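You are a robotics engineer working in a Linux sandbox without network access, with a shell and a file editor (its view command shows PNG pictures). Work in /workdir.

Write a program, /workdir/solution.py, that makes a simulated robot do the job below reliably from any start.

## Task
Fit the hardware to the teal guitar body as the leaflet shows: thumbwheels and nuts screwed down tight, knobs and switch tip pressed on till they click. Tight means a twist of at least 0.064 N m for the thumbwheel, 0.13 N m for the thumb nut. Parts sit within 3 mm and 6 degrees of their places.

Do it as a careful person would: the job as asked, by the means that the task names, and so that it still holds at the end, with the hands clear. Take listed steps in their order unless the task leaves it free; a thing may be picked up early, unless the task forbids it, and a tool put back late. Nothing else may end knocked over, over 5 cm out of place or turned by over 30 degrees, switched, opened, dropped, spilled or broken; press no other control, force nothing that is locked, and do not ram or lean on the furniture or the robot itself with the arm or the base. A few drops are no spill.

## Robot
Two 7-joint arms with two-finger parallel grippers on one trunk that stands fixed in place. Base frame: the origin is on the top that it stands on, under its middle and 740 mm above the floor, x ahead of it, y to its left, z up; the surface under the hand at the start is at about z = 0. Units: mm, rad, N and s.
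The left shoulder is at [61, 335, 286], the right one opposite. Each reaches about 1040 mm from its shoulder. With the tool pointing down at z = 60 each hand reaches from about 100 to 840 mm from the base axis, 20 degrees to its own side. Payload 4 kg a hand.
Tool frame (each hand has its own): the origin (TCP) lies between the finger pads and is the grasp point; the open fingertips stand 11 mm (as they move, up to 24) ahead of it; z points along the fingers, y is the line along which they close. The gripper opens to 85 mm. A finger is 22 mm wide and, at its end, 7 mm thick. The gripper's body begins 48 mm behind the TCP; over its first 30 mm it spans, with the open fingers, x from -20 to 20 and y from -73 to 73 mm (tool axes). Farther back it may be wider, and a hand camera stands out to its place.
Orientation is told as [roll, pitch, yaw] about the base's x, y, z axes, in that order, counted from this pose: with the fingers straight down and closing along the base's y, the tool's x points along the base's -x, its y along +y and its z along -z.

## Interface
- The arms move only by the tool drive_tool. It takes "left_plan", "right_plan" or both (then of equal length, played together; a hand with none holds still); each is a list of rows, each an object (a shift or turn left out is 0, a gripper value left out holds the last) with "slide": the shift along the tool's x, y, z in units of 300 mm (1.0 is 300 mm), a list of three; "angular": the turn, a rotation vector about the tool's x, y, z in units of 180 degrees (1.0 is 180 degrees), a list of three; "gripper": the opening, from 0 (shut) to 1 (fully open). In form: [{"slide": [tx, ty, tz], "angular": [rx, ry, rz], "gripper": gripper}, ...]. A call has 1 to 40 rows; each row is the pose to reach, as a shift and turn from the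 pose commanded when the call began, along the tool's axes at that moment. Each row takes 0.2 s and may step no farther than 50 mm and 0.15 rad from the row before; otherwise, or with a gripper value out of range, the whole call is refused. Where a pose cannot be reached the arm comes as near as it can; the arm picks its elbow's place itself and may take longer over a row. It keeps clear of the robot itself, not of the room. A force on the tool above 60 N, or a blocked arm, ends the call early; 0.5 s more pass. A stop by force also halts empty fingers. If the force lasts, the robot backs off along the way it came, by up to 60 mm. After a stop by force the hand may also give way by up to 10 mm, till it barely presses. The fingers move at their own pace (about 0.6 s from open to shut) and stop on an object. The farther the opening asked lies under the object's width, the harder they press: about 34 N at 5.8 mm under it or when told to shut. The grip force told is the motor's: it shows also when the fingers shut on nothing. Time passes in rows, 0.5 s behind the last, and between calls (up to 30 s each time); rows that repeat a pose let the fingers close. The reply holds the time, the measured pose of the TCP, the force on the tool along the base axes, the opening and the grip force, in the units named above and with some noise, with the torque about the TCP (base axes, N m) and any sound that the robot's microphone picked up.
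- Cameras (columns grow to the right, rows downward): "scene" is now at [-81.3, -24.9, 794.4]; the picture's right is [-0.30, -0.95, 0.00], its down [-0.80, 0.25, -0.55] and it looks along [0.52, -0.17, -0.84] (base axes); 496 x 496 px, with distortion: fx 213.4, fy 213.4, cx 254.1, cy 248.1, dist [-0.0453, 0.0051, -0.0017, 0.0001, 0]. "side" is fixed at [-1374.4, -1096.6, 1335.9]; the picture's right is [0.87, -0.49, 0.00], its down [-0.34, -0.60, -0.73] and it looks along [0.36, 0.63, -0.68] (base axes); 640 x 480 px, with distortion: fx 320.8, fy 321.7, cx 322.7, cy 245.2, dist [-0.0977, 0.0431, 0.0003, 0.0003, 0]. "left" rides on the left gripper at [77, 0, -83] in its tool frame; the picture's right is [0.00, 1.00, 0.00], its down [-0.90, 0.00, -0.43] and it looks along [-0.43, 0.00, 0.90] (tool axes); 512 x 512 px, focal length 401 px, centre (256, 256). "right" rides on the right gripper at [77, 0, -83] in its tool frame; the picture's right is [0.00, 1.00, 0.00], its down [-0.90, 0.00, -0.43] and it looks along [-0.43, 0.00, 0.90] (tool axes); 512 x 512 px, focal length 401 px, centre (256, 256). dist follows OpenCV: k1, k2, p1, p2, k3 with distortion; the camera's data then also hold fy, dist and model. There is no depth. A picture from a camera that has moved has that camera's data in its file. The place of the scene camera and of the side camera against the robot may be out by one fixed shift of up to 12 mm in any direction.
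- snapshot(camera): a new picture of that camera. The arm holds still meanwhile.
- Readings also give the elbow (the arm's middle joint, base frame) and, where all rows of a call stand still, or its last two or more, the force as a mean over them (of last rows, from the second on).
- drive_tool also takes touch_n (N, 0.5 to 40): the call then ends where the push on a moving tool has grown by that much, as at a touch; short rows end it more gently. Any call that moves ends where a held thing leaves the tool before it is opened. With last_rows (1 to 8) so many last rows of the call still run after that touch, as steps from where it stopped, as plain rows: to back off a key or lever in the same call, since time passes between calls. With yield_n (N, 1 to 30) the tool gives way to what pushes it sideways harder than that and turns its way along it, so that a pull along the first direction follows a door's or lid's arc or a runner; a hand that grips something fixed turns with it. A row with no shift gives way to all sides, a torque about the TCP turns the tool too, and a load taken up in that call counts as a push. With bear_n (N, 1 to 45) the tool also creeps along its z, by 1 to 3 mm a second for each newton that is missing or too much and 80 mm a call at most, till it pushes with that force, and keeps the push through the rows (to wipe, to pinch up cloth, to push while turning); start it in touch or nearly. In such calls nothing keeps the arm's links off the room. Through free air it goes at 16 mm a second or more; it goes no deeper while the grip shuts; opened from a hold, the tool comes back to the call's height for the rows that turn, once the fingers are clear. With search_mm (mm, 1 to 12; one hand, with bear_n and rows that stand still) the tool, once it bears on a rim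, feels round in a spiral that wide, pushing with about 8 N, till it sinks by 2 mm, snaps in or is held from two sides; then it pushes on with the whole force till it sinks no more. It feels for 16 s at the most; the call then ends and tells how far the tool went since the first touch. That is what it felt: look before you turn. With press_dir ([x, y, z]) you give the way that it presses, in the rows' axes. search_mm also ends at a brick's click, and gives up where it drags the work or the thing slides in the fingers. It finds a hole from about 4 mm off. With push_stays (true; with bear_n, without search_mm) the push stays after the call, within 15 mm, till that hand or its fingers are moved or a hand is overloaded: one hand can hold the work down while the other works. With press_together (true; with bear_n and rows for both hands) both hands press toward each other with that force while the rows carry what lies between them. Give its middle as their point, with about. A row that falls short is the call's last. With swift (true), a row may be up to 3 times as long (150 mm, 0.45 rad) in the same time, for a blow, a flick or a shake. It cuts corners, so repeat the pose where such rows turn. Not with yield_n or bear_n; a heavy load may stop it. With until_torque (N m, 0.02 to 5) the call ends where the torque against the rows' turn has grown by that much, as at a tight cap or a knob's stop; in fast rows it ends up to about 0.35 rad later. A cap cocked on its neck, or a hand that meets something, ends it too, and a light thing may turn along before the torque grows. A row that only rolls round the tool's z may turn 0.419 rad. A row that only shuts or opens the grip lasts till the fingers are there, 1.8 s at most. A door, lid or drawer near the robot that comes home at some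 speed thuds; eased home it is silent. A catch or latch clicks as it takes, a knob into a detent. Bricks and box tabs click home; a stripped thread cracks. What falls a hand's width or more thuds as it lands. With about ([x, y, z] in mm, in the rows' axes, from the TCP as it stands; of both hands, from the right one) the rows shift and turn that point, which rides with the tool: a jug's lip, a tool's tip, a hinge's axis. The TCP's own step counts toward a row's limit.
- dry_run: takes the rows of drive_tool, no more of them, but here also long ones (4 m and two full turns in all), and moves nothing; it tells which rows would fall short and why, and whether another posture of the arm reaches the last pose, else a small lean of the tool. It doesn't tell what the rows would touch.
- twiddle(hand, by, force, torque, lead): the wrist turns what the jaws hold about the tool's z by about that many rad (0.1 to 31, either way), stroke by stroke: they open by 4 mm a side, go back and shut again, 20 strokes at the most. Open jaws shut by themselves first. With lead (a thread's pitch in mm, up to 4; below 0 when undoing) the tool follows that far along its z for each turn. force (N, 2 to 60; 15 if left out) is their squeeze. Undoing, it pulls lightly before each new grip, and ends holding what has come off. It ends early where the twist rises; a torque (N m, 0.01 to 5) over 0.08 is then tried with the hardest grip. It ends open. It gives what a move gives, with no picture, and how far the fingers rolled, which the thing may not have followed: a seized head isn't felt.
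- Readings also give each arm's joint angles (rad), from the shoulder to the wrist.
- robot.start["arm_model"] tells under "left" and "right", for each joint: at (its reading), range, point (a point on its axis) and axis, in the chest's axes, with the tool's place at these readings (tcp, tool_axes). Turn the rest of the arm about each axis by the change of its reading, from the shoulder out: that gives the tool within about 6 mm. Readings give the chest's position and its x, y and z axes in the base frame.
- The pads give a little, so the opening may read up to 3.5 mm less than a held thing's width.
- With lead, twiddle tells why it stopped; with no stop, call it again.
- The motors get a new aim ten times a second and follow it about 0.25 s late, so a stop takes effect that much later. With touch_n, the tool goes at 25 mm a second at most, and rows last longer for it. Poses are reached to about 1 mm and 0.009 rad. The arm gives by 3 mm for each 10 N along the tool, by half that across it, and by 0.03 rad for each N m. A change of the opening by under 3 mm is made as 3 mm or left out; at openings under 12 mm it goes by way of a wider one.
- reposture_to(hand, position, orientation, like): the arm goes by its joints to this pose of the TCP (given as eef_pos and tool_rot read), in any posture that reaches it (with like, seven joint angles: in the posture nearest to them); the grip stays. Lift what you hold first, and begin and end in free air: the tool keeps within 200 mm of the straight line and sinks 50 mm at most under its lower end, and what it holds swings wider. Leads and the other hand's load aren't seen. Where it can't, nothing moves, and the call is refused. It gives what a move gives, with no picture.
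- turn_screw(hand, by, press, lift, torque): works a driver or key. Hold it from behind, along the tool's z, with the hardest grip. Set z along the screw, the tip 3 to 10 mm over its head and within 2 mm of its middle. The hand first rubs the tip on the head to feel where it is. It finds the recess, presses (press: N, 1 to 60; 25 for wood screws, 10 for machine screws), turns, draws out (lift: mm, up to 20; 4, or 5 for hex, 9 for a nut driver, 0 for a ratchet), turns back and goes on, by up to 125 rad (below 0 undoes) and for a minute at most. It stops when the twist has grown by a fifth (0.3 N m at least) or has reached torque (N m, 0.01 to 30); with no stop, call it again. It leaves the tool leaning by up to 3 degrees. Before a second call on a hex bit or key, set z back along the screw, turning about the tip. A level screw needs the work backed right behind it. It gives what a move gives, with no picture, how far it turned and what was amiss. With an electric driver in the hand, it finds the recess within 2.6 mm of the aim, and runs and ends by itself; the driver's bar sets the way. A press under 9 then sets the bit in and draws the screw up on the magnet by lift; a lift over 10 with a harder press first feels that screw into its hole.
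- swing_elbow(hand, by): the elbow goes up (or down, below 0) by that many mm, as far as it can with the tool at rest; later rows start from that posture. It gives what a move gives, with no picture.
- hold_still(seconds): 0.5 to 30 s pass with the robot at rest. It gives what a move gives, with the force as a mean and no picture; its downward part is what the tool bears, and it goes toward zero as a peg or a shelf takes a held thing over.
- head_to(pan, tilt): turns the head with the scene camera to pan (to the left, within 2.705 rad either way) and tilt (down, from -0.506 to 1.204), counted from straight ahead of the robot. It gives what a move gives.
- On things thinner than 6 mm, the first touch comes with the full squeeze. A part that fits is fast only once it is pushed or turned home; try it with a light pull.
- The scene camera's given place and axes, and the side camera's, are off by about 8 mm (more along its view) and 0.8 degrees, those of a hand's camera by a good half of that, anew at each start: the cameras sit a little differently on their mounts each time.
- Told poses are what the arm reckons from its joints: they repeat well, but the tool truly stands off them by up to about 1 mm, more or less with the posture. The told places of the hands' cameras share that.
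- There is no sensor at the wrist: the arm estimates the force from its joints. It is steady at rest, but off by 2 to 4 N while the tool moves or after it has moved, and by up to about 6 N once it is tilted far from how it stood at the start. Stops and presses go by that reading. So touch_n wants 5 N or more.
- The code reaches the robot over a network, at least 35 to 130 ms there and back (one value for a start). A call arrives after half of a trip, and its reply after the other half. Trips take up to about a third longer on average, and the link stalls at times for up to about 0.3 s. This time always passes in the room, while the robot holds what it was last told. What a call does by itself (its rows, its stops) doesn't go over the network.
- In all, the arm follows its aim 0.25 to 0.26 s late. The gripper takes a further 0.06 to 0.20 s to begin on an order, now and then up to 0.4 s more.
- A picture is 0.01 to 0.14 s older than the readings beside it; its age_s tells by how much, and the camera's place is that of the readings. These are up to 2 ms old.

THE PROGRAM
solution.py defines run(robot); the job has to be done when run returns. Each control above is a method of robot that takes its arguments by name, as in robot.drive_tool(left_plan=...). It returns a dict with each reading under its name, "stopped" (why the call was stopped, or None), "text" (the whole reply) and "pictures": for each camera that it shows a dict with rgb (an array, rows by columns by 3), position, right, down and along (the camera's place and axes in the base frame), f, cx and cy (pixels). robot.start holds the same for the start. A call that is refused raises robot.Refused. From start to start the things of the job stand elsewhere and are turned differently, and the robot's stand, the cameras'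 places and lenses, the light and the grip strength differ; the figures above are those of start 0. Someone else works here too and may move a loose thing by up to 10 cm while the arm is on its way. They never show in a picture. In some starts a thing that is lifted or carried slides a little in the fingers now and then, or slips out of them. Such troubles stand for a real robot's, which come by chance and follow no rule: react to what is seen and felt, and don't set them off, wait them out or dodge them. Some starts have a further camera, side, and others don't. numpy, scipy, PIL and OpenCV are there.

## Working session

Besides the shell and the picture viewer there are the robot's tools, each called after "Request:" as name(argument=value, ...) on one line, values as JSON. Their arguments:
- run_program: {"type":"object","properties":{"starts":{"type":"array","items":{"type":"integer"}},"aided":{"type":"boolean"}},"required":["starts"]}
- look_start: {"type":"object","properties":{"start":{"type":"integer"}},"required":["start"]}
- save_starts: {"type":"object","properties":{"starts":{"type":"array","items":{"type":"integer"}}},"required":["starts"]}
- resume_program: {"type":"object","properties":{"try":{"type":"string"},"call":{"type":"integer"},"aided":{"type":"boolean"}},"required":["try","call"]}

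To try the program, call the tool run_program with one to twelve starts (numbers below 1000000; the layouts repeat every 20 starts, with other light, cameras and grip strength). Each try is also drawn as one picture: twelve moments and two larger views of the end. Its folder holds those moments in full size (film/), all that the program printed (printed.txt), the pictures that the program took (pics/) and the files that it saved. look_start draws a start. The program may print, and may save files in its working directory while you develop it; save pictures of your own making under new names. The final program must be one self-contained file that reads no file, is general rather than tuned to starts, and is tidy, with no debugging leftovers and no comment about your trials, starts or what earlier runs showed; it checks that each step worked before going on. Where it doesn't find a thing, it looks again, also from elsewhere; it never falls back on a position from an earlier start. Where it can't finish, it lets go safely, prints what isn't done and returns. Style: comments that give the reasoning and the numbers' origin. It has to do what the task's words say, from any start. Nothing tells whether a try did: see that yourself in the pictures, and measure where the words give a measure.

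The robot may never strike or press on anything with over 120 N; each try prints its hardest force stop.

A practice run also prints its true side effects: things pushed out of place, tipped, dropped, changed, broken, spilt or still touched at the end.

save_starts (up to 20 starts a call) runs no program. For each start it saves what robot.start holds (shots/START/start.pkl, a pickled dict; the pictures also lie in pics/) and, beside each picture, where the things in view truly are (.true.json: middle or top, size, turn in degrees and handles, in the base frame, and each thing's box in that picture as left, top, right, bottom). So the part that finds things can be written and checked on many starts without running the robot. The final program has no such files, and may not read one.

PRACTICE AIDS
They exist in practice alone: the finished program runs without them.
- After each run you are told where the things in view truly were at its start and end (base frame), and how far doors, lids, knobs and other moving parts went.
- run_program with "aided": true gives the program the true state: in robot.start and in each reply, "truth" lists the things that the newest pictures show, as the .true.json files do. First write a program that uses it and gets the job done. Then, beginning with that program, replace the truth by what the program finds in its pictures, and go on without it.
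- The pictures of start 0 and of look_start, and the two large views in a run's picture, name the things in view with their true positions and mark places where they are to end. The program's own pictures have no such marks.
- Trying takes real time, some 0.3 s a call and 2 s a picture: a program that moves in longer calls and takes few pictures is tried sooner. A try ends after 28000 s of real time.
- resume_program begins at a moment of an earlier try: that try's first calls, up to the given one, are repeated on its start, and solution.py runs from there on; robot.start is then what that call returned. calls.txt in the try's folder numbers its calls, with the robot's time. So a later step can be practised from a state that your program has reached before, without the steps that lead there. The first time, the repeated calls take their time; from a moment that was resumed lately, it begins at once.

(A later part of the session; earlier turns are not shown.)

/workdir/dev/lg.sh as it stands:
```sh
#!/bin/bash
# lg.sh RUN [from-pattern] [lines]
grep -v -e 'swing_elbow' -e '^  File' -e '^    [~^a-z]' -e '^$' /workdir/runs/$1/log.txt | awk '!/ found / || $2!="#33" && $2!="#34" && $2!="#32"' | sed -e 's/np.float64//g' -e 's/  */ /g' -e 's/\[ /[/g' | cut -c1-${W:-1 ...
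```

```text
truly, at the end (base frame, mm): guitar bridge middle [348.0, 4.0, 65.0], turned 91.0 degrees; tailpiece middle [349.0, 54.0, 60.0], turned -90.0 degrees; neck pickup middle [349.0, -135.0, 45.0], turned -90.0 degrees; pickup ring middle [349.0, -134.0, 50.0], turned -90.0 degrees; bridge pickup middle [348.0, -38.0, 45.0], turned 90.0 degrees; pickup ring middle [348.0, -38.0, 50.0], turned 89.0 degrees; pickguard middle [414.0, -402.0, 12.0], turned -59.0 degrees; switch ring middle [426.0, -509.0, 16.0], turned -70.0 degrees; thumbwheel middle [221.0, 376.0, 6.0], turned -37.0 degrees; thumb nut middle [308.0, 53.0, 72.0], turned -91.0 degrees; volume knob middle [397.0, 290.0, 10.0], turned -12.0 degrees; volume knob middle [524.0, 277.0, 9.0], turned 33.0 degrees; tone knob middle [485.0, 338.0, 10.0], turned -91.0 degrees; tone knob middle [349.0, 342.0, 10.0], turned -26.0 degrees; valve cage middle [301.0, 700.0, 114.0], turned -90.0 degrees; valve amplifier middle [340.0, 700.0, 60.0], turned -90.0 degrees
t [533.  85.]; looking for it.
The thumbwheel is not at [538. 148.]; looking for it.
The thumbwheel is not at [537. 134.]; looking for it.
The thumbwheel is not at [534. 105.]; looking for it.
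Trying again: the fingers met something 10 mm above the grip on the thumbwheel.
The thumbwheel is not at [535.  86.]; looking for it.
The thumbwheel is not at [388. 428.]; looking for it.
Trying again: no hand had room to take a thumbwheel.
gave up the thumbwheel does not end up fitted
Not done: thumbwheel, bridge, spacer, spacer, tailpiece, thumb nut, thumb nut, bridge pickup, neck pickup, pickup ring, pickup ring, pickguard, switch ring, switch tip, tone knob, tone knob, volume knob, volume knob.
Trying again: no thumb nut is to be seen on the bench.
Trying again: no thumb nut is to be seen on the bench.
Trying again: no thumb nut is to be seen on the bench.
Trying again: no thumb nut is to be seen on the bench.
Trying again: no thumb nut is to be seen on the bench.
Trying again: no thumb nut is to be seen on the bench.
Trying again: no thumb nut is to be seen on the bench.
gave up no thumb nut is to be seen on the bench
Not done: thumbwheel, thumb nut, bridge pickup, neck pickup, pickup ring, pickup ring, pickguard, switch ring, switch tip, tone knob, tone knob, volume knob, volume knob.
Trying again: the fingers shut to 0 mm on a pickguard of 45 mm.
The pickguard is not at [ 390. -416.]; looking for it.
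The pickguard is not at [ 416. -402.]; looking for it.
Trying again: no hand had room to take a pickguard.
The pickguard is not at [ 415. -402.]; looking for it.
Trying again: no hand had room to take a pickguard.
The pickguard is not at [ 410. -393.]; looking for it.
The pickguard is not at [ 410. -394.]; looking for it.
The pickguard is not at [ 678. -606.]; looking for it.
Trying again: no hand had room to take a pickguard.
The pickguard is not at [565. 100.]; looking for it.
Trying again: no hand had room to take a pickguard.
The pickguard is not at [563. 107.]; looking for it.
Trying again: no hand had room to take a pickguard.
The pickguard is not at [ 678. -606.]; looking for it.
Trying again: no hand had room to take a pickguard.
The pickguard is not at [566. 109.]; looking for it.
gave up no hand had room to take a pickguard
Not done: thumbwheel, thumb nut, pickguard, switch ring, switch tip, tone knob, tone knob, volume knob, volume knob.
Not done: thumbwheel, thumb nut, pickguard, switch ring, switch tip, tone knob, tone knob, volume knob, volume knob.

start 32: the program ran to its end; ended at 4740 s after 2810 calls; force stops 0; side effects: none; picture: runs/016_start32/film.png
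truly, at the start (base frame, mm): tailpiece spacer middle [375.0, 14.0, 6.0], turned 137.0 degrees; guitar bridge middle [281.0, 57.0, 9.0], turned -91.0 degrees; tailpiece middle [74.0, 126.0, 6.0], turned 47.0 degrees; neck pickup middle [274.0, -695.0, 13.0], turned -165.0 degrees; pickup ring middle [101.0, -580.0, 5.0], turned 58.0 degrees; bridge pickup middle [282.0, -574.0, 13.0], turned -36.0 degrees; pickup ring middle [578.0, -583.0, 4.0], turned 33.0 degrees; pickguard middle [412.0, -600.0, 16.0], turned -113.0 degrees; switch ring middle [373.0, -694.0, 16.0], turned -113.0 degrees; thumbwheel middle [334.0, -22.0, 6.0], turned 32.0 degrees; thumbwheel middle [15.0, -77.0, 4.0], turned -105.0 degrees; thumb nut middle [335.0, 128.0, 8.0], turned -153.0 degrees; thumb nut middle [192.0, 96.0, 8.0], turned 70.0 degrees; volume knob middle [423.0, -18.0, 10.0], turned -175.0 degrees; volume knob middle [409.0, 98.0, 10.0], turned -135.0 degrees; tone knob middle [243.0, 151.0, 10.0], turned -79.0 degrees
truly, at the end (base frame, mm): guitar bridge middle [299.0, -197.0, 63.0], turned -90.0 degrees; tailpiece middle [299.0, -146.0, 60.0], turned -90.0 degrees; neck pickup middle [298.0, -335.0, 45.0], turned -90.0 degrees; pickup ring middle [101.0, -580.0, 5.0], turned 58.0 degrees; bridge pickup middle [299.0, -237.0, 45.0], turned 90.0 degrees; pickup ring middle [298.0, -335.0, 50.0], turned 89.0 degrees; pickguard middle [211.0, 53.0, 4.0], turned 12.0 degrees; switch ring middle [383.0, -390.0, 48.0], turned -83.0 degrees; thumb nut middle [340.0, -147.0, 72.0], turned 166.0 degrees; thumb nut middle [258.0, -147.0, 72.0], turned 20.0 degrees; volume knob middle [423.0, -18.0, 10.0], turned -175.0 degrees; volume knob middle [409.0, 98.0, 10.0],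 turned -135.0 degrees; tone knob middle [243.0, 151.0, 10.0], turned -79.0 degrees; tone knob middle [473.0, 73.0, 9.0], turned -62.0 degrees; switch tip middle [602.0, 101.0, 8.0], turned 135.0 degrees; scrap tray middle [287.0, 780.0, 15.0], turned -90.0 degrees
[ 101. -581.]; looking for it.
Trying again: no hand had room to take a pickup ring.
The pickup ring is not at [ 101. -580.]; looking for it.
Trying again: no hand had room to take a pickup ring.
The pickup ring is not at [ 577. -583.]; looking for it.
Trying again: no hand had room to take a pickup ring.
The pickup ring is not at [ 577. -583.]; looking for it.
Trying again: no pickup ring is to be seen on the bench.
The pickup ring is not at [ 577. -583.]; looking for it.
gave up no hand had room to take a pickup ring
Not done: pickup ring, pickup ring, pickguard, switch ring, switch tip, tone knob, tone knob, volume knob, volume knob.
Trying again: the pickup ring has left the fingers.
Trying again: the right arm was stopped on its way: stopped in row 24 (right hand): the held thing left the tool; the commanded pose is now the measured one.
Trying again: the fingers shut to 0 mm on a pickguard of 45 mm.
Trying again: the fingers shut to 0 mm on a pickguard of 43 mm.
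Trying again: the fingers shut to 0 mm on a pickguard of 47 mm.
Trying again: the fingers shut to 0 mm on a pickguard of 45 mm.
Trying again: the fingers shut to 0 mm on a pickguard of 43 mm.
Trying again: the fingers shut to 0 mm on a pickguard of 47 mm.
gave up the fingers shut to 0 mm on a pickguard of 45 mm
Not done: pickup ring, pickguard, switch ring, switch tip, tone knob, tone knob, volume knob, volume knob.
Trying again: the right arm was stopped on its way: stopped in row 25 (right hand): the held thing left the tool; the commanded pose is now the measured one.
The switch tip is not at [602. 101.]; looking for it.
Trying again: no hand had room to take a switch tip.
The switch tip is not at [602. 101.]; looking for it.
Trying again: no switch tip is to be seen on the bench.
The switch tip is not at [603. 101.]; looking for it.
Trying again: no hand had room to take a switch tip.
The switch tip is not at [602. 101.]; looking for it.
Trying again: no switch tip is to be seen on the bench.
The switch tip is not at [602. 101.]; looking for it.
Trying again: no hand had room to take a switch tip.
The switch tip is not at [602. 101.]; looking for it.
Trying again: no switch tip is to be seen on the bench.
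The switch tip is not at [602. 101.]; looking for it.
gave up no hand had room to take a switch tip
Not done: pickup ring, pickguard, switch tip, tone knob, tone knob, volume knob, volume knob.
Not done: pickup ring, pickguard, switch tip, tone knob, tone knob, volume knob, volume knob.

start 33: the program ran to its end; ended at 3532 s after 1974 calls; force stops 0; side effects: none; picture: runs/016_start33/film.png
truly, at the start (base frame, mm): tailpiece spacer middle [481.0, 215.0, 6.0], turned 132.0 degrees; guitar bridge middle [311.0, 72.0, 9.0], turned 140.0 degrees; tailpiece middle [417.0, 50.0, 8.0], turned -90.0 degrees; neck pickup middle [327.0, -629.0, 13.0], turned -152.0 degrees; pickup ring middle [92.0, -573.0, 4.0], turned 143.0 degrees; bridge pickup middle [145.0, -444.0, 11.0], turned -4.0 degrees; pickup ring middle [549.0, -699.0, 4.0], turned -153.0 degrees; pickguard middle [501.0, -484.0, 16.0], turned -76.0 degrees; switch ring middle [526.0, -582.0, 16.0], turned -76.0 degrees; thumbwheel middle [176.0, 32.0, 5.0], turned 141.0 degrees; thumbwheel middle [147.0, 92.0, 4.0], turned 134.0 degrees; thumb nut middle [582.0, 93.0, 6.0], turned 164.0 degrees; thumb nut middle [421.0, 232.0, 8.0], turned -18.0 degrees; volume knob middle [211.0, 228.0, 10.0], turned 89.0 degrees; volume knob middle [538.0, 67.0, 8.0], turned 102.0 degrees; tone knob middle [448.0, 141.0, 10.0], turned 169.0 degrees
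truly, at the end (base frame, mm): guitar bridge middle [349.0, -147.0, 63.0], turned 90.0 degrees; tailpiece middle [349.0, -97.0, 60.0], turned -90.0 degrees; neck pickup middle [350.0, -285.0, 45.0], turned -90.0 degrees; pickup ring middle [349.0, -285.0, 50.0], turned -90.0 degrees; bridge pickup middle [349.0, -187.0, 45.0], turned 90.0 degrees; pickup ring middle [549.0, -699.0, 4.0], turned -153.0 degrees; pickguard middle [276.0, -270.0, 54.0], turned -90.0 degrees; switch ring middle [433.0, -340.0, 48.0], turned -30.0 degrees; thumbwheel middle [312.0, -147.0, 52.0], turned 164.0 degrees; thumb nut middle [308.0, -97.0, 72.0], turned 139.0 degrees; volume knob middle [251.0, -175.0, 56.0], turned 60.0 degrees; volume knob middle [233.0, -126.0, 56.0], turned 88.0 degrees; tone knob middle [243.0, -76.0, 56.0], turned 139.0 degrees; tone knob middle [280.0, -40.0, 56.0], turned -58.0 degrees; valve cage middle [301.0, 550.0, 114.0], turned -90.0 degrees; scrap tray middle [337.0, 830.0, 15.0], turned -90.0 degrees
The pickup ring is not at [  93. -572.]; looking for it.
Trying again: no hand had room to take a pickup ring.
The pickup ring is not at [ 550. -698.]; looking for it.
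Trying again: no hand had room to take a pickup ring.
The pickup ring is not at [  92. -572.]; looking for it.
Trying again: no pickup ring is to be seen on the bench.
The pickup ring is not at [ 550. -699.]; looking for it.
Trying again: no hand had room to take a pickup ring.
The pickup ring is not at [ 550. -699.]; looking for it.
Trying again: no hand had room to take a pickup ring.
The pickup ring is not at [  92. -572.]; looking for it.
Trying again: no hand had room to take a pickup ring.
The pickup ring is not at [  92. -572.]; looking for it.
Trying again: no pickup ring is to be seen on the bench.
The pickup ring is not at [  92. -572.]; looking for it.
gave up no hand had room to take a pickup ring
Not done: pickup ring, pickup ring, pickguard, switch ring, switch tip, tone knob, tone knob, volume knob, volume knob.
Not done: pickup ring.

start 34: the program did not end by itself; ended at 2279 s after 1575 calls; force stops 0; side effects: none; picture: runs/016_start34/film.png
truly, at the start (base frame, mm): tailpiece spacer middle [39.0, 215.0, 4.0], turned 40.0 degrees; tailpiece spacer middle [460.0, 160.0, 6.0], turned 79.0 degrees; guitar bridge middle [113.0, 116.0, 8.0], turned -97.0 degrees; tailpiece middle [240.0, 60.0, 8.0], turned 22.0 degrees; neck pickup middle [220.0, -668.0, 13.0], turned 143.0 degrees; pickup ring middle [304.0, -682.0, 6.0], turned 4.0 degrees; bridge pickup middle [163.0, -522.0, 13.0], turned 90.0 degrees; pickup ring middle [279.0, -522.0, 6.0], turned -149.0 degrees; pickguard middle [423.0, -537.0, 16.0], turned -84.0 degrees; switch ring middle [434.0, -638.0, 16.0], turned -84.0 degrees; thumbwheel middle [345.0, 38.0, 6.0], turned 166.0 degrees; thumbwheel middle [362.0, 194.0, 6.0], turned 131.0 degrees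; thumb nut middle [100.0, 57.0, 6.0], turned -35.0 degrees; thumb nut middle [412.0, 65.0, 8.0], turned 178.0 degrees; volume knob middle [536.0, 116.0, 8.0], turned 115.0 degrees; volume knob middle [172.0, 56.0, 10.0], turned 19.0 degrees
truly, at the end (base frame, mm): tailpiece spacer middle [339.0, -145.0, 50.0], turned 21.0 degrees; tailpiece spacer middle [256.0, -146.0, 50.0], turned 39.0 degrees; guitar bridge middle [297.0, -195.0, 63.0], turned 90.0 degrees; tailpiece middle [297.0, -145.0, 60.0], turned -90.0 degrees; neck pickup middle [298.0, -334.0, 45.0], turned -90.0 degrees; pickup ring middle [304.0, -682.0, 6.0], turned 4.0 degrees; bridge pickup middle [298.0, -236.0, 45.0], turned -90.0 degrees; pickup ring middle [279.0, -522.0, 6.0], turned -149.0 degrees; pickguard middle [423.0, -537.0, 16.0], turned -84.0 degrees; switch ring middle [434.0, -638.0, 16.0], turned -84.0 degrees; thumbwheel middle [260.0, -196.0, 52.0], turned 128.0 degrees; thumbwheel middle [334.0, -196.0, 52.0], turned 83.0 degrees; thumb nut middle [338.0, -146.0, 72.0], turned -103.0 degrees; thumb nut middle [256.0, -146.0, 72.0], turned 159.0 degrees; volume knob middle [536.0, 116.0, 8.0], turned 115.0 degrees; volume knob middle [172.0, 56.0, 10.0], turned 19.0 degrees
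The thumbwheel is not at [360. 194.]; looking for it.
Trying again: the right arm has no free way to [ 339. -146.  124.].
Trying again: the right arm has no free way to [ 339. -146.  124.].
The pickup ring is not at [ 306. -680.]; looking for it.
Trying again: no hand had room to take a pickup ring.
The pickup ring is not at [ 279. -521.]; looking for it.
Trying again: no hand had room to take a pickup ring.

start 37: the program did not end by itself; ended at 2427 s after 1343 calls; force stops 0; side effects: none; picture: runs/016_start37/film.png
truly, at the start (base frame, mm): guitar bridge middle [177.0, 434.0, 8.0], turned 46.0 degrees; tailpiece middle [392.0, 333.0, 8.0], turned -84.0 degrees; neck pickup middle [490.0, -368.0, 12.0], turned 79.0 degrees; pickup ring middle [629.0, -284.0, 4.0], turned -5.0 degrees; bridge pickup middle [295.0, -365.0, 12.0], turned 83.0 degrees; pickup ring middle [225.0, -226.0, 6.0], turned -36.0 degrees; pickguard middle [441.0, -194.0, 16.0], turned -69.0 degrees; switch ring middle [477.0, -288.0, 16.0], turned -69.0 degrees; thumbwheel middle [136.0, 295.0, 4.0], turned -35.0 degrees; thumb nut middle [302.0, 347.0, 8.0], turned 58.0 degrees; thumb nut middle [427.0, 454.0, 8.0], turned -91.0 degrees; volume knob middle [522.0, 498.0, 9.0], turned 57.0 degrees; volume knob middle [372.0, 427.0, 10.0], turned -117.0 degrees; tone knob middle [589.0, 351.0, 8.0], turned -105.0 degrees; tone knob middle [528.0, 379.0, 9.0], turned -148.0 degrees; switch tip middle [469.0, 390.0, 8.0], turned 58.0 degrees
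truly, at the end (base frame, mm): tailpiece spacer middle [308.0, 204.0, 50.0], turned 82.0 degrees; guitar bridge middle [349.0, 154.0, 63.0], turned -90.0 degrees; tailpiece middle [349.0, 203.0, 60.0], turned -90.0 degrees; pickup ring middle [348.0, 16.0, 50.0], turned -90.0 degrees; bridge pickup middle [348.0, 113.0, 45.0], turned -90.0 degrees; pickup ring middle [347.0, 114.0, 50.0], turned -90.0 degrees; pickguard middle [471.0, -182.0, 11.0], turned -66.0 degrees; switch ring middle [477.0, -289.0, 16.0], turned -69.0 degrees; thumbwheel middle [386.0, 154.0, 52.0], turned 72.0 degrees; thumbwheel middle [312.0, 154.0, 52.0], turned -155.0 degrees; thumb nut middle [308.0, 204.0, 72.0], turned -161.0 degrees; volume knob middle [522.0, 498.0, 9.0], turned 57.0 degrees; volume knob middle [372.0, 427.0, 10.0], turned -117.0 degrees; tone knob middle [589.0, 351.0, 8.0], turned -105.0 degrees; tone knob middle [528.0, 379.0, 9.0], turned -148.0 degrees; guitar body middle [349.0, 101.0, 39.0], turned -90.0 degrees
Trying again: the right arm has no free way to [140. 296.  55.].
Trying again: the fingers shut to 17 mm on a pickguard of 45 mm.
The pickguard is not at [ 444. -195.]; looking for it.
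Trying again: the fingers shut to 18 mm on a pickguard of 45 mm.
The pickguard is not at [ 462. -188.]; looking for it.
Trying again: no hand had room to take a pickguard.
The pickguard is not at [ 473. -183.]; looking for it.
Trying again: no hand had room to take a pickguard.
The pickguard is not at [ 473. -183.]; looking for it.

start 39: the program ran to its end; ended at 3918 s after 2361 calls; force stops 0; side effects: none; picture: runs/016_start39/film.png
truly, at the start (base frame, mm): guitar bridge middle [88.0, 449.0, 7.0], turned -118.0 degrees; tailpiece middle [335.0, 329.0, 8.0], turned -13.0 degrees; neck pickup middle [339.0, -289.0, 13.0], turned -5.0 degrees; pickup ring middle [523.0, -410.0, 4.0], turned -94.0 degrees; bridge pickup middle [141.0, -228.0, 13.0], turned -49.0 degrees; pickup ring middle [593.0, -262.0, 4.0], turned -117.0 degrees; pickguard middle [411.0, -230.0, 16.0], turned -91.0 degrees; switch ring middle [409.0, -331.0, 16.0], turned -91.0 degrees; thumbwheel middle [476.0, 341.0, 4.0], turned -77.0 degrees; thumbwheel middle [399.0, 450.0, 6.0], turned 97.0 degrees; thumb nut middle [428.0, 383.0, 8.0], turned 44.0 degrees; volume knob middle [397.0, 286.0, 10.0], turned 30.0 degrees; volume knob middle [2.0, 196.0, 8.0], turned 30.0 degrees; tone knob middle [199.0, 405.0, 10.0], turned 120.0 degrees; tone knob middle [512.0, 424.0, 8.0], turned -148.0 degrees; switch tip middle [417.0, 515.0, 6.0], turned -116.0 degrees
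truly, at the end (base frame, mm): guitar bridge middle [88.0, 449.0, 7.0], turned -118.0 degrees; tailpiece middle [300.0, 154.0, 60.0], turned -90.0 degrees; neck pickup middle [300.0, -34.0, 45.0], turned 90.0 degrees; pickup ring middle [300.0, 63.0, 50.0], turned -90.0 degrees; bridge pickup middle [300.0, 63.0, 45.0], turned -90.0 degrees; pickup ring middle [299.0, -34.0, 50.0], turned 90.0 degrees; pickguard middle [470.0, -225.0, 3.0], turned -73.0 degrees; switch ring middle [411.0, -331.0, 16.0], turned -90.0 degrees; thumbwheel middle [262.0, 104.0, 52.0], turned -108.0 degrees; thumbwheel middle [336.0, 104.0, 52.0], turned 44.0 degrees; thumb nut middle [340.0, 154.0, 72.0], turned -27.0 degrees; thumb nut middle [258.0, 153.0, 72.0], turned -8.0 degrees; volume knob middle [397.0, 286.0, 10.0], turned 30.0 degrees; volume knob middle [2.0, 196.0, 8.0], turned 30.0 degrees; tone knob middle [199.0, 405.0, 10.0], turned 120.0 degrees; tone knob middle [512.0, 424.0, 8.0], turned -148.0 degrees
Trying again: the right arm has no free way to [ 96. 444.  53.].
Trying again: the right arm does not get down to the bridge.
Trying again: the right arm has no free way to [ 81. 451.  53.].
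Trying again: the right arm has no free way to [ 97. 443.  53.].
Trying again: the right arm has no free way to [ 81. 451.  53.].
Trying again: the right arm does not get down to the bridge.
Trying again: the right arm has no free way to [ 97. 443.  53.].
gave up the right arm has no free way to [ 81. 451.  53.]
Not done: bridge, spacer, spacer, tailpiece, thumb nut, thumb nut, bridge pickup, neck pickup, pickup ring, pickup ring, pickguard, switch ring, switch tip, tone knob, tone knob, volume knob, volume knob.
Trying again: the pickup ring cannot be brought to its seat in this grip.
Trying again: the pickup ring cannot be brought to its seat in this grip.
The pickup ring is not at [299.  63.]; looking for it.
Trying again: no hand had room to take a pickup ring.
The pickup ring is not at [297.  62.]; looking for it.
Trying again: no pickup ring is to be seen on the bench.
Trying again: the pickup ring does not go onto its seat.
Trying again: the pickup ring does not go onto its seat.
Trying again: the pickup ring does not go onto its seat.
gave up the pickup ring cannot be brought to its seat in this grip
Not done: bridge, pickup ring, pickup ring, pickguard, switch ring, switch tip, tone knob, tone knob, volume knob, volume knob.
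Trying again: the fingers shut to 0 mm on a pickguard of 45 mm.
The pickguard is not at [ 413. -230.]; looking for it.
Trying again: the fingers shut to 11 mm on a pickguard of 45 mm.
The pickguard is not at [ 439. -230.]; looking for it.
Trying again: no hand had room to take a pickguard.
Trying again: the fingers shut to 0 mm on a pickguard of 45 mm.
The pickguard is not at [ 472. -224.]; looking for it.
Trying again: no hand had room to take a pickguard.
The pickguard is not at [ 470. -225.]; looking for it.
Trying again: no hand had room to take a pickguard.
The pickguard is not at [ 628. -507.]; looking for it.
Trying again: no hand had room to take a pickguard.
The pickguard is not at [ 476. -246.]; looking for it.
gave up no hand had room to take a pickguard
Not done: bridge, pickup ring, pickguard, switch ring, switch tip, tone knob, tone knob, volume knob, volume knob.
Not done: bridge, pickup ring, pickguard, switch ring, switch tip, tone knob, tone knob, volume knob, volume knob.
```

```bash
cd /workdir; for s in 22 34 37; do ls runs/016_start$s | head -20 | tr '\n' ' '; echo; tail -3 runs/016_start$s/printed.txt; tail -3 runs/016_start$s/calls.txt; tail -4 runs/016_start$s/log.txt | cut -c1-200; ls runs/016_start$s/pics | wc -l; done; for s in 20 21 27 29 30 31 32 33 39; do tail -1 runs/016_start$s/log.txt; done; df -h /workdir | tail -1; du -sh runs
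```

```text
calls.txt film film.png fits.pkl log.txt pics printed.txt solution.py state.pkl steps.pkl views.pkl 
Trying again: no hand had room to take a bridge.
The bridge is not at [389. 435.]; looking for it.
Trying again: no hand had room to take a bridge.
1184 1894.7 s hold_still
1185 1895.7 s hold_still
1186 1895.8 s snapshot
  1856 #202 seek bridge [(0.44, 368.0, 436.0, 6.0), (0.44, 368.0, 436.0, 6.0), (0.43, 358.0, 437.0, 6.0)]
  1856 #202 found bridge [368.24 436.34   6.5 ] 1.51   0.44
  1856 #202 TROUBLE no hand had room to take a bridge
  1867 #202 --- bridge [-41.   0.  10.]
422
calls.txt film film.png fits.pkl log.txt pics printed.txt solution.py state.pkl steps.pkl views.pkl 
Trying again: no hand had room to take a pickup ring.
The pickup ring is not at [ 279. -521.]; looking for it.
Trying again: no hand had room to take a pickup ring.
1573 2277.6 s hold_still
1574 2278.6 s hold_still
1575 2278.7 s snapshot
  2224 #130 seek pickup ring [(0.95, 280.0, -523.0, 6.0), (0.12, 293.0, -757.0, 5.0), (0.1, 597.0, -357.0, 5.0)]
  2224 #130 found pickup ring [ 280.27 -522.62    6.  ] 0.55   0.95
  2224 #130 TROUBLE no hand had room to take a pickup ring
  2228 #130 --- pickup ring [0. 0. 0.]
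278
calls.txt film film.png fits.pkl log.txt pics printed.txt solution.py state.pkl steps.pkl views.pkl 
The pickguard is not at [ 473. -183.]; looking for it.
Trying again: no hand had room to take a pickguard.
The pickguard is not at [ 473. -183.]; looking for it.
1341 2425.5 s hold_still
1342 2426.7 s hold_still
1343 2426.7 s snapshot
  2316 #155 seek pickguard [(0.45, 482.0, -204.0, 14.0), (0.44, 478.0, -195.0, 3.0), (0.41, 487.0, -218.0, 14.0)]
  2337 #159 seek pickguard [(0.43, 469.0, -175.0, 4.0), (0.43, 483.0, -206.0, 4.0), (0.43, 482.0, -204.0, 13.0)]
  2364 #163 seek pickguard [(0.44, 469.0, -174.0, 4.0), (0.44, 469.0, -174.0, 4.0), (0.43, 476.0, -191.0, 5.0)]
  2398 #167 seek pickguard [(0.46, 475.0, -189.0, 5.0), (0.44, 469.0, -174.0, 4.0), (0.44, 469.0, -174.0, 5.0)]
350
  3422 #282 END cpu 239.71
  3795 #334 END cpu 168.39
  4382 #404 END cpu 374.35
  4953 #454 END cpu 2088.73
  3632 #285 END cpu 1492.09
 11364 #768 END cpu 791.04
  4740 #425 END cpu 1483.64
  3532 #285 END cpu 1451.09
  3918 #311 END cpu 462.16
/dev/vda        252G  4.7G   77G   6% /
3.2G	runs
```

```bash
cd /workdir; free -m; nproc; for s in 20 21 27 29 30 31 32 33 37 39; do echo "== $s"; W=200 dev/lg.sh 016_start$s | grep -A7 -m1 -- '--- pickguard' | cut -c1-200; done
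```

```text
               total        used        free      shared  buff/cache   available
Mem:            3984         318        3689          13         201        3665
Swap:              0           0           0
2
== 20
 1980 #125 --- pickguard [82. -72. 6.]
 1980 #125 move pickguard right cost 2.19 w 45.4 lean 0.0 from [540.59 -418.22 13.5 ] to [276.58 -170.38 52.79]
 1998 #127 loose pickguard at [540.57 -418.48 13.44] off [-0.02 -0.26 -0.06] 0.0 match 0.94 paint 1.0
 2002 #127 down -0.41 [-0.07 -0.69 -0.41] lift -2.1
 2010 #127 shut 13.1 of 45.4 moved [4.33 -0.49 11.19] lift 16.7
 2010 #127 TROUBLE the fingers shut to 13 mm on a pickguard of 45 mm
 2018 #127 --- pickguard [82. -72. 6.]
 2018 #127 move pickguard right cost 2.93 w 45.4 lean 0.0 from [540.57 -418.48 13.44] to [276.58 -170.38 52.79]
== 21
 2441 #157 --- pickguard [82. -72. 6.]
 2441 #157 move pickguard right cost 1.67 w 45.4 lean 0.0 from [418.21 -464.29 15.5 ] to [277.3 -170.36 51.06]
 2456 #159 loose pickguard at [417.48 -464.31 15.1 ] off [-0.73 -0.02 -0.4 ] -0.0 match 0.96 paint 1.0
 2460 #159 down -0.17 [-0.49 0.09 -0.17] lift 2.4
 2463 #159 shut 45.2 of 45.4 moved [-0.59 0.19 -0.17] lift 2.7
 2474 #161 held pickguard [-0.07 0.65 -0.09] [-0.17 -0.38 -0.33] [0.95] | [-0.06 0.65 -0.07] [-0.17 -0.43 -0.32] [0.95] |
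 2474 #161 body off [0. 0.3 0.44] 0.1 match [0.79 0.76] points 641
 2479 #161 above [-0.34 0.11 2.99] 0.26 depth wanted 2.3
== 27
 2266 #153 --- pickguard [82. -72. 6.]
 2266 #153 move pickguard right cost 1.83 w 45.4 lean 0.0 from [484.04 -694.9 15.5 ] to [276.49 -469.22 52.26]
 2278 #155 loose pickguard at [484.29 -695.24 15.74] off [0.25 -0.34 0.24] -0.0 match 0.92 paint 1.0
 2282 #155 down -0.1 [-0.39 0.24 -0.1 ] lift 1.4
 2289 #155 shut 12.4 of 45.4 moved [4.01 -1.46 9.7 ] lift 11.3
 2289 #155 TROUBLE the fingers shut to 12 mm on a pickguard of 45 mm
 2296 #155 --- pickguard [82. -72. 6.]
 2296 #155 move pickguard right cost 2.53 w 47 lean 0.0 from [484.29 -695.24 15.74] to [276.49 -469.22 52.26]
== 29
 3047 #222 --- pickguard [82. -72. 6.]
 3047 #222 move pickguard right cost 2.77 w 45.4 lean 0.0 from [537.14 -291.91 13.5 ] to [276.75 -69.66 51.42]
 3060 #224 loose pickguard at [536.84 -292.23 14.08] off [-0.3 -0.32 0.58] -0.01 match 0.85 paint 1.0
 3064 #224 down -0.35 [0.18 -0.19 -0.35] lift 0.1
 3066 #224 shut 45.1 of 45.4 moved [0.08 -0.19 -0.25] lift 0.3
 3071 #224 drive_tool {} -> stopped in row 13 (right hand): the held thing left the tool; the commanded pose is now the measured one | stopped in row 13 (right hand): the held thing left the tool; the
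 3073 #224 TROUBLE the pickguard has left the fingers
 3091 #226 seek pickguard [(0.82, 398.0, -158.0, 47.0), (0.47, 398.0, -159.0, 48.0), (0.26, 441.0, -2.0, 47.0)]
== 30
 3047 #230 --- pickguard [82. -72. 6.]
 3047 #230 move pickguard right cost 0.75 w 45.4 lean 0.0 from [477.21 -440.8 13.5 ] to [204. 141.26 2. ]
 3071 #232 loose pickguard at [477.25 -440.89 14.17] off [0.04 -0.09 0.67] 0.0 match 0.91 paint 1.0
 3075 #232 down -0.54 [0.25 -0.18 -0.54] lift 1.5
 3078 #232 shut 45.1 of 45.4 moved [0.25 -0.18 -0.24] lift 1.7
 3087 #233 held pickguard [0.24 0.31 1.09] [-3.88 -0.41 0.07] [0.93] | [0.26 0.35 1.12] [-4.2 -0.62 0.14] [0.93] |
 3092 #233 put down -0.36 0.0
 3094 #233 --- pickguard [82. -72. 6.]
== 31
 9752 #541 --- pickguard [82. -72. 6.]
 9752 #541 move pickguard right cost 2.19 w 45.4 lean 0.0 from [388.8 -414.97 15.5 ] to [276.5 -120.12 51.76]
 9765 #543 loose pickguard at [389.53 -415.72 15.12] off [0.73 -0.75 -0.38] -0.0 match 0.92 paint 1.0
 9769 #543 down 0.21 [0.92 0.17 0.21] lift -0.4
 9771 #543 shut 0.0 of 45.4 moved [1.22 -0.03 3.31] lift 7.8
 9771 #543 TROUBLE the fingers shut to 0 mm on a pickguard of 45 mm
 9778 #543 --- pickguard [82. -72. 6.]
 9778 #543 move pickguard right cost 2.57 w 45.4 lean 0.0 from [389.53 -415.72 15.12] to [276.5 -120.12 51.76]
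== 32
 3095 #239 --- pickguard [82. -72. 6.]
 3095 #239 move pickguard right cost 0.75 w 45.4 lean 0.0 from [412.15 -603.47 15.5 ] to [204. 41.36 2. ]
 3122 #241 loose pickguard at [411.95 -601.82 15.49] off [-0.2 1.65 -0.01] -0.0 match 0.96 paint 1.0
 3126 #241 down 0.24 [0.69 0.24 0.24] lift 2.3
 3128 #241 shut 45.1 of 45.4 moved [-0.21 0.14 -0.26] lift 1.0
 3135 #241 drive_tool {} -> stopped in row 24 (right hand): the held thing left the tool; the commanded pose is now the measured one | stopped in row 24 (right hand): the held thing left the tool; the
 3138 #241 TROUBLE the right arm was stopped on its way: stopped in row 24 (right hand): the held thing left the tool; the commanded pose is now the measured one
 3163 #243 seek pickguard [(0.87, 212.0, 40.0, 3.0), (0.84, 215.0, 38.0, 11.0), (0.49, 217.0, 40.0, 3.0)]
== 33
 2990 #235 --- pickguard [82. -72. 6.]
 2990 #235 move pickguard right cost 2.93 w 43.2 lean -0.3 from [503.32 -483.44 15.5 ] to [276.88 -269.96 51.05]
 3005 #237 loose pickguard at [503.24 -484.2 14.57] off [-0.08 -0.76 -0.93] 0.0 match 0.93 paint 1.0
 3008 #237 down -0.33 [-0.23 -0.17 -0.33] lift 1.8
 3011 #237 shut 42.8 of 43.2 moved [-0.23 -0.17 -0.23] lift 2.0
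 3022 #239 held pickguard [-0.09 -0.42 -0.05] [-0.02 0.21 -0.57] [0.94] | [-0.09 -0.43 -0.06] [-0.03 0.22 -0.57] [0.94] |
 3022 #239 body off [0.14 -0.53 0.07] 0.05 match [0.83 0.53] points 872
 3026 #239 above [-0.03 0.58 3.24] 0.16 depth wanted 6.3
== 37
 2029 #122 --- pickguard [82. -72. 6.]
 2029 #122 move pickguard right cost 1.36 w 45.4 lean 0.0 from [443.88 -195.04 15.5 ] to [276.95 30.48 52.39]
 2042 #124 loose pickguard at [443.56 -194.84 15.63] off [-0.32 0.2 0.13] -0.0 match 0.97 paint 1.0
 2046 #124 down -0.3 [-0.51 -0.01 -0.3 ] lift 2.8
 2051 #124 shut 17.2 of 45.4 moved [3.19 0.59 7.2 ] lift 13.6
 2051 #124 TROUBLE the fingers shut to 17 mm on a pickguard of 45 mm
 2058 #124 --- pickguard [82. -72. 6.]
 2058 #124 move pickguard left cost 1.54 w 45.4 lean 0.0 from [443.56 -194.84 15.63] to [276.95 30.48 52.39]
== 39
 3008 #204 --- pickguard [82. -72. 6.]
 3008 #204 move pickguard left cost 1.25 w 45.4 lean 0.0 from [411.49 -231.85 15.5 ] to [227.89 -18.23 52.28]
 3021 #206 loose pickguard at [412.61 -230.43 15.69] off [1.12 1.42 0.19] -0.0 match 0.97 paint 1.0
 3026 #206 down -0.36 [-0.01 0.61 -0.36] lift 1.4
 3029 #206 shut 0.0 of 45.4 moved [0.79 -1.19 3.64] lift 5.3
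 3029 #206 TROUBLE the fingers shut to 0 mm on a pickguard of 45 mm
 3034 #206 --- pickguard [82. -72. 6.]
 3034 #206 move pickguard right cost 1.72 w 45.4 lean 0.0 from [412.61 -230.43 15.69] to [227.89 -18.23 52.28]
```

```bash
cd /workdir; for r in 008_start0 009_start7 010_start0 011_start8 012_start2 013_start5 014_start5 015_start2; do echo $r; grep -A1 "^GUARD = " runs/$r/solution.py; done; grep -h -B3 -A1 -E 'shut [0-9.]+ of (45.4|43.2|47|4[0-9.]+) ' runs/01[0-5]*/log.txt | grep -E 'shut|pickguard' | grep -v 'of 48' | cut -c1-170 | head -60
```

```text
008_start0
009_start7
010_start0
011_start8
012_start2
GUARD = Kind('pickguard', WHITE, GUARD_OUTLINE, 3, 2 * math.pi, [(82, -72, 6)], 13.5, -1,
             bores(5.3, (-30, 0), (30, -3)), rest=12)
013_start5
GUARD = Kind('pickguard', WHITE, GUARD_OUTLINE, 3, 2 * math.pi, [(82, -72, 6)], 13.5, -1,
             bores(5.3, (-30, 0), (30, -3)), rest=12)
014_start5
GUARD = Kind('pickguard', WHITE, GUARD_OUTLINE, 3, 2 * math.pi, [(82, -72, 6)], 13.5, -1,
             bores(5.3, (-30, 0), (30, -3)), rest=12)
015_start2
GUARD = Kind('pickguard', WHITE, GUARD_OUTLINE, 3, 2 * math.pi, [(82, -72, 6)], 13.5, -1,
             bores(5.3, (-30, 0), (30, -3)), rest=12)
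   302 #35 shut 45.7 of 45.4 moved [-0.39 -0.57  0.15] lift 1.9
  1376 #141 === drill pickguard drop
  1391 #143 loose pickguard at [ 502.88 -484.64   15.65] off [ 0.16 -0.46  0.15] -0.0 match 0.95 paint 1.0
  1398 #143 shut 44.3 of 45.4 moved [0.16 0.18 0.  ] lift 0.7
  1438 #145 move pickguard right cost 1.77 w 47 lean 0.0 from [ 628.   -487.18    1.5 ] to [ 628.   -487.18    3.  ]
  1454 #147 loose pickguard at [ 627.7  -486.71    1.21] off [-0.29  0.47 -0.29] -0.0 match 0.92 paint 1.0
  1461 #147 shut 46.8 of 47 moved [-0.23  0.13  0.28] lift 0.2
  1470 #148 held pickguard [-0.18  0.66 -0.13] [-0.04  0.19  0.31] [0.85] | [-0.18  0.66 -0.14] [-0.05  0.21  0.32] [0.85] |
  1486 #148 shut 43.1 of 43.2 moved [0.82 0.23 0.15] lift -0.6
  1500 #149 held pickguard [ 0.12 -0.36  0.4 ] [ 0.35  0.25 -0.27] [0.87] | [ 0.11 -0.35  0.34] [ 0.5   0.47 -0.29] [0.88] |
  1507 #149 move pickguard left cost 1.6 w 43.2 lean 0.0 from [623.86 237.55   1.5 ] to [ 277.6  -268.93   51.57]
  1516 #151 loose pickguard at [623.75 237.23   0.47] off [-0.12 -0.33 -1.03] 0.01 match 0.97 paint 1.0
  1522 #151 shut 43.1 of 43.2 moved [ 0.05 -0.4   0.14] lift -0.4
  1527 #152 held pickguard [-0.12  0.03  0.86] [0.32 0.1  0.05] [0.76] | [-0.27  0.01  0.82] [0.46 0.52 0.07] [0.74] |
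  2243 #225 === drill pickguard drop
  2256 #227 loose pickguard at [ 412.42 -230.21   14.96] off [ 0.66  0.9  -0.54] -0.0 match 0.92 paint 1.0
  2262 #227 shut 45.1 of 45.4 moved [ 0.18  0.2  -0.23] lift 3.1
  2300 #229 move pickguard left cost 2.24 w 47 lean 0.0 from [ 199.01 -346.83    3.5 ] to [ 216.   -329.11    2.  ]
  2324 #231 loose pickguard at [ 199.51 -346.08    3.06] off [ 0.5   0.76 -0.44] -0.01 match 0.98 paint 1.0
  2332 #231 shut 0.0 of 47 moved [ 1.64 -1.52  4.73] lift 8.3
  2332 #231 TROUBLE the fingers shut to 0 mm on a pickguard of 47 mm
  2390 #238 move pickguard left cost 3.74 w 47 lean 0.0 from [ 192.39 -349.18    3.5 ] to [ 216.   -329.11    2.  ]
  2414 #240 loose pickguard at [ 193.51 -348.72    3.14] off [ 1.13  0.46 -0.36] -0.01 match 0.97 paint 1.0
  2420 #240 shut 46.7 of 47 moved [ 0.29 -0.01  0.15] lift 2.3
  2428 #241 held pickguard [0.03 0.21 0.85] [-0.17  0.21  0.15] [0.69] | [-0.13  0.19  0.54] [-0.    1.28 -0.04] [0.74] |
  2454 #243 loose pickguard at [ 214.78 -328.9     2.67] off [-1.07  0.32 -0.83] 0.0 match 0.92 paint 1.0
  2460 #243 shut 45.1 of 45.4 moved [0.22 0.3  0.27] lift 2.3
  2466 #244 held pickguard [ 0.08 -0.78 -0.61] [ 0.43 -0.27 -0.36] [0.92] | [ 0.17 -0.72  0.2 ] [ 0.08 -1.38 -0.18] [0.89] |
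   646 #62 === drill pickguard drop
   665 #64 loose pickguard at [ 484.06 -293.9    14.91] off [-0.43  0.45 -0.59] 0.0 match 0.96 paint 1.0
   672 #64 shut 45.2 of 45.4 moved [ 0.64 -0.1  -0.38] lift 1.7
   694 #66 move pickguard right cost 1.66 w 47 lean 0.0 from [ 632.52 -397.21    1.5 ] to [277.3  -69.88  51.64]
   708 #68 loose pickguard at [ 632.3  -396.78    0.91] off [-0.22  0.43 -0.59] 0.0 match 0.98 paint 1.0
   714 #68 shut 46.8 of 47 moved [ 0.32  0.09 -0.03] lift 1.2
   722 #69 held pickguard [0.05 0.05 0.02] [-0.02 -0.2   0.19] [0.97] | [0.08 0.04 0.04] [-0.02 -0.35  0.22] [0.97] |
  1312 #132 === drill pickguard drop
  1324 #134 loose pickguard at [ 520.09 -396.11   14.95] off [-0.25 -0.07  1.45] -0.0 match 0.91 paint 1.0
  1332 #134 shut 45.4 of 45.4 moved [ 0.07 -0.51  0.69] lift 1.6
```

```bash
cd /workdir; cat dev/t_v.py; python dev/t_v.py 016_start20 126 127 128 129; cp dev/v/m.png dev/v/a.png;  python dev/t_v.py 016_start31 542 543 544 545; python - <<'EOF'
import cv2,numpy as np
a=cv2.imread('/workdir/dev/v/a.png');b=cv2.imread('/workdir/dev/v/m.png');print(a.shape,b.shape)
cv2.imwrite('/workdir/dev/v/m.png',np.vstack([a,b]))
EOF
```

```text
import sys; sys.path.insert(0,'/workdir/dev')
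from rv import *
R=Run(sys.argv[1]); ns=[int(a) for a in sys.argv[2:]]
ims=[]
for n in ns:
    v=R[n]; im=(255*(v.rgb[...,::-1]/255)**.75).astype(np.uint8).copy(); cv2.putText(im,f'#{n} {v.meta["arm"]} {v.tool.p.round()}',(3,14),0,0.5,(0,255,255),1); ims.append(im)
w=min(4,len(ims)); ims+=[ims[0]*0]*(-len(ims)%w)
im=np.vstack([np.hstack(ims[k:k+w]) for k in range(0,len(ims),w)])
if w==4: im=cv2.resize(im,None,fx=.8,fy=.8,interpolation=cv2.INTER_AREA)
cv2.imwrite('/workdir/dev/v/m.png',im)
(410, 1638, 3) (410, 1638, 3)
```

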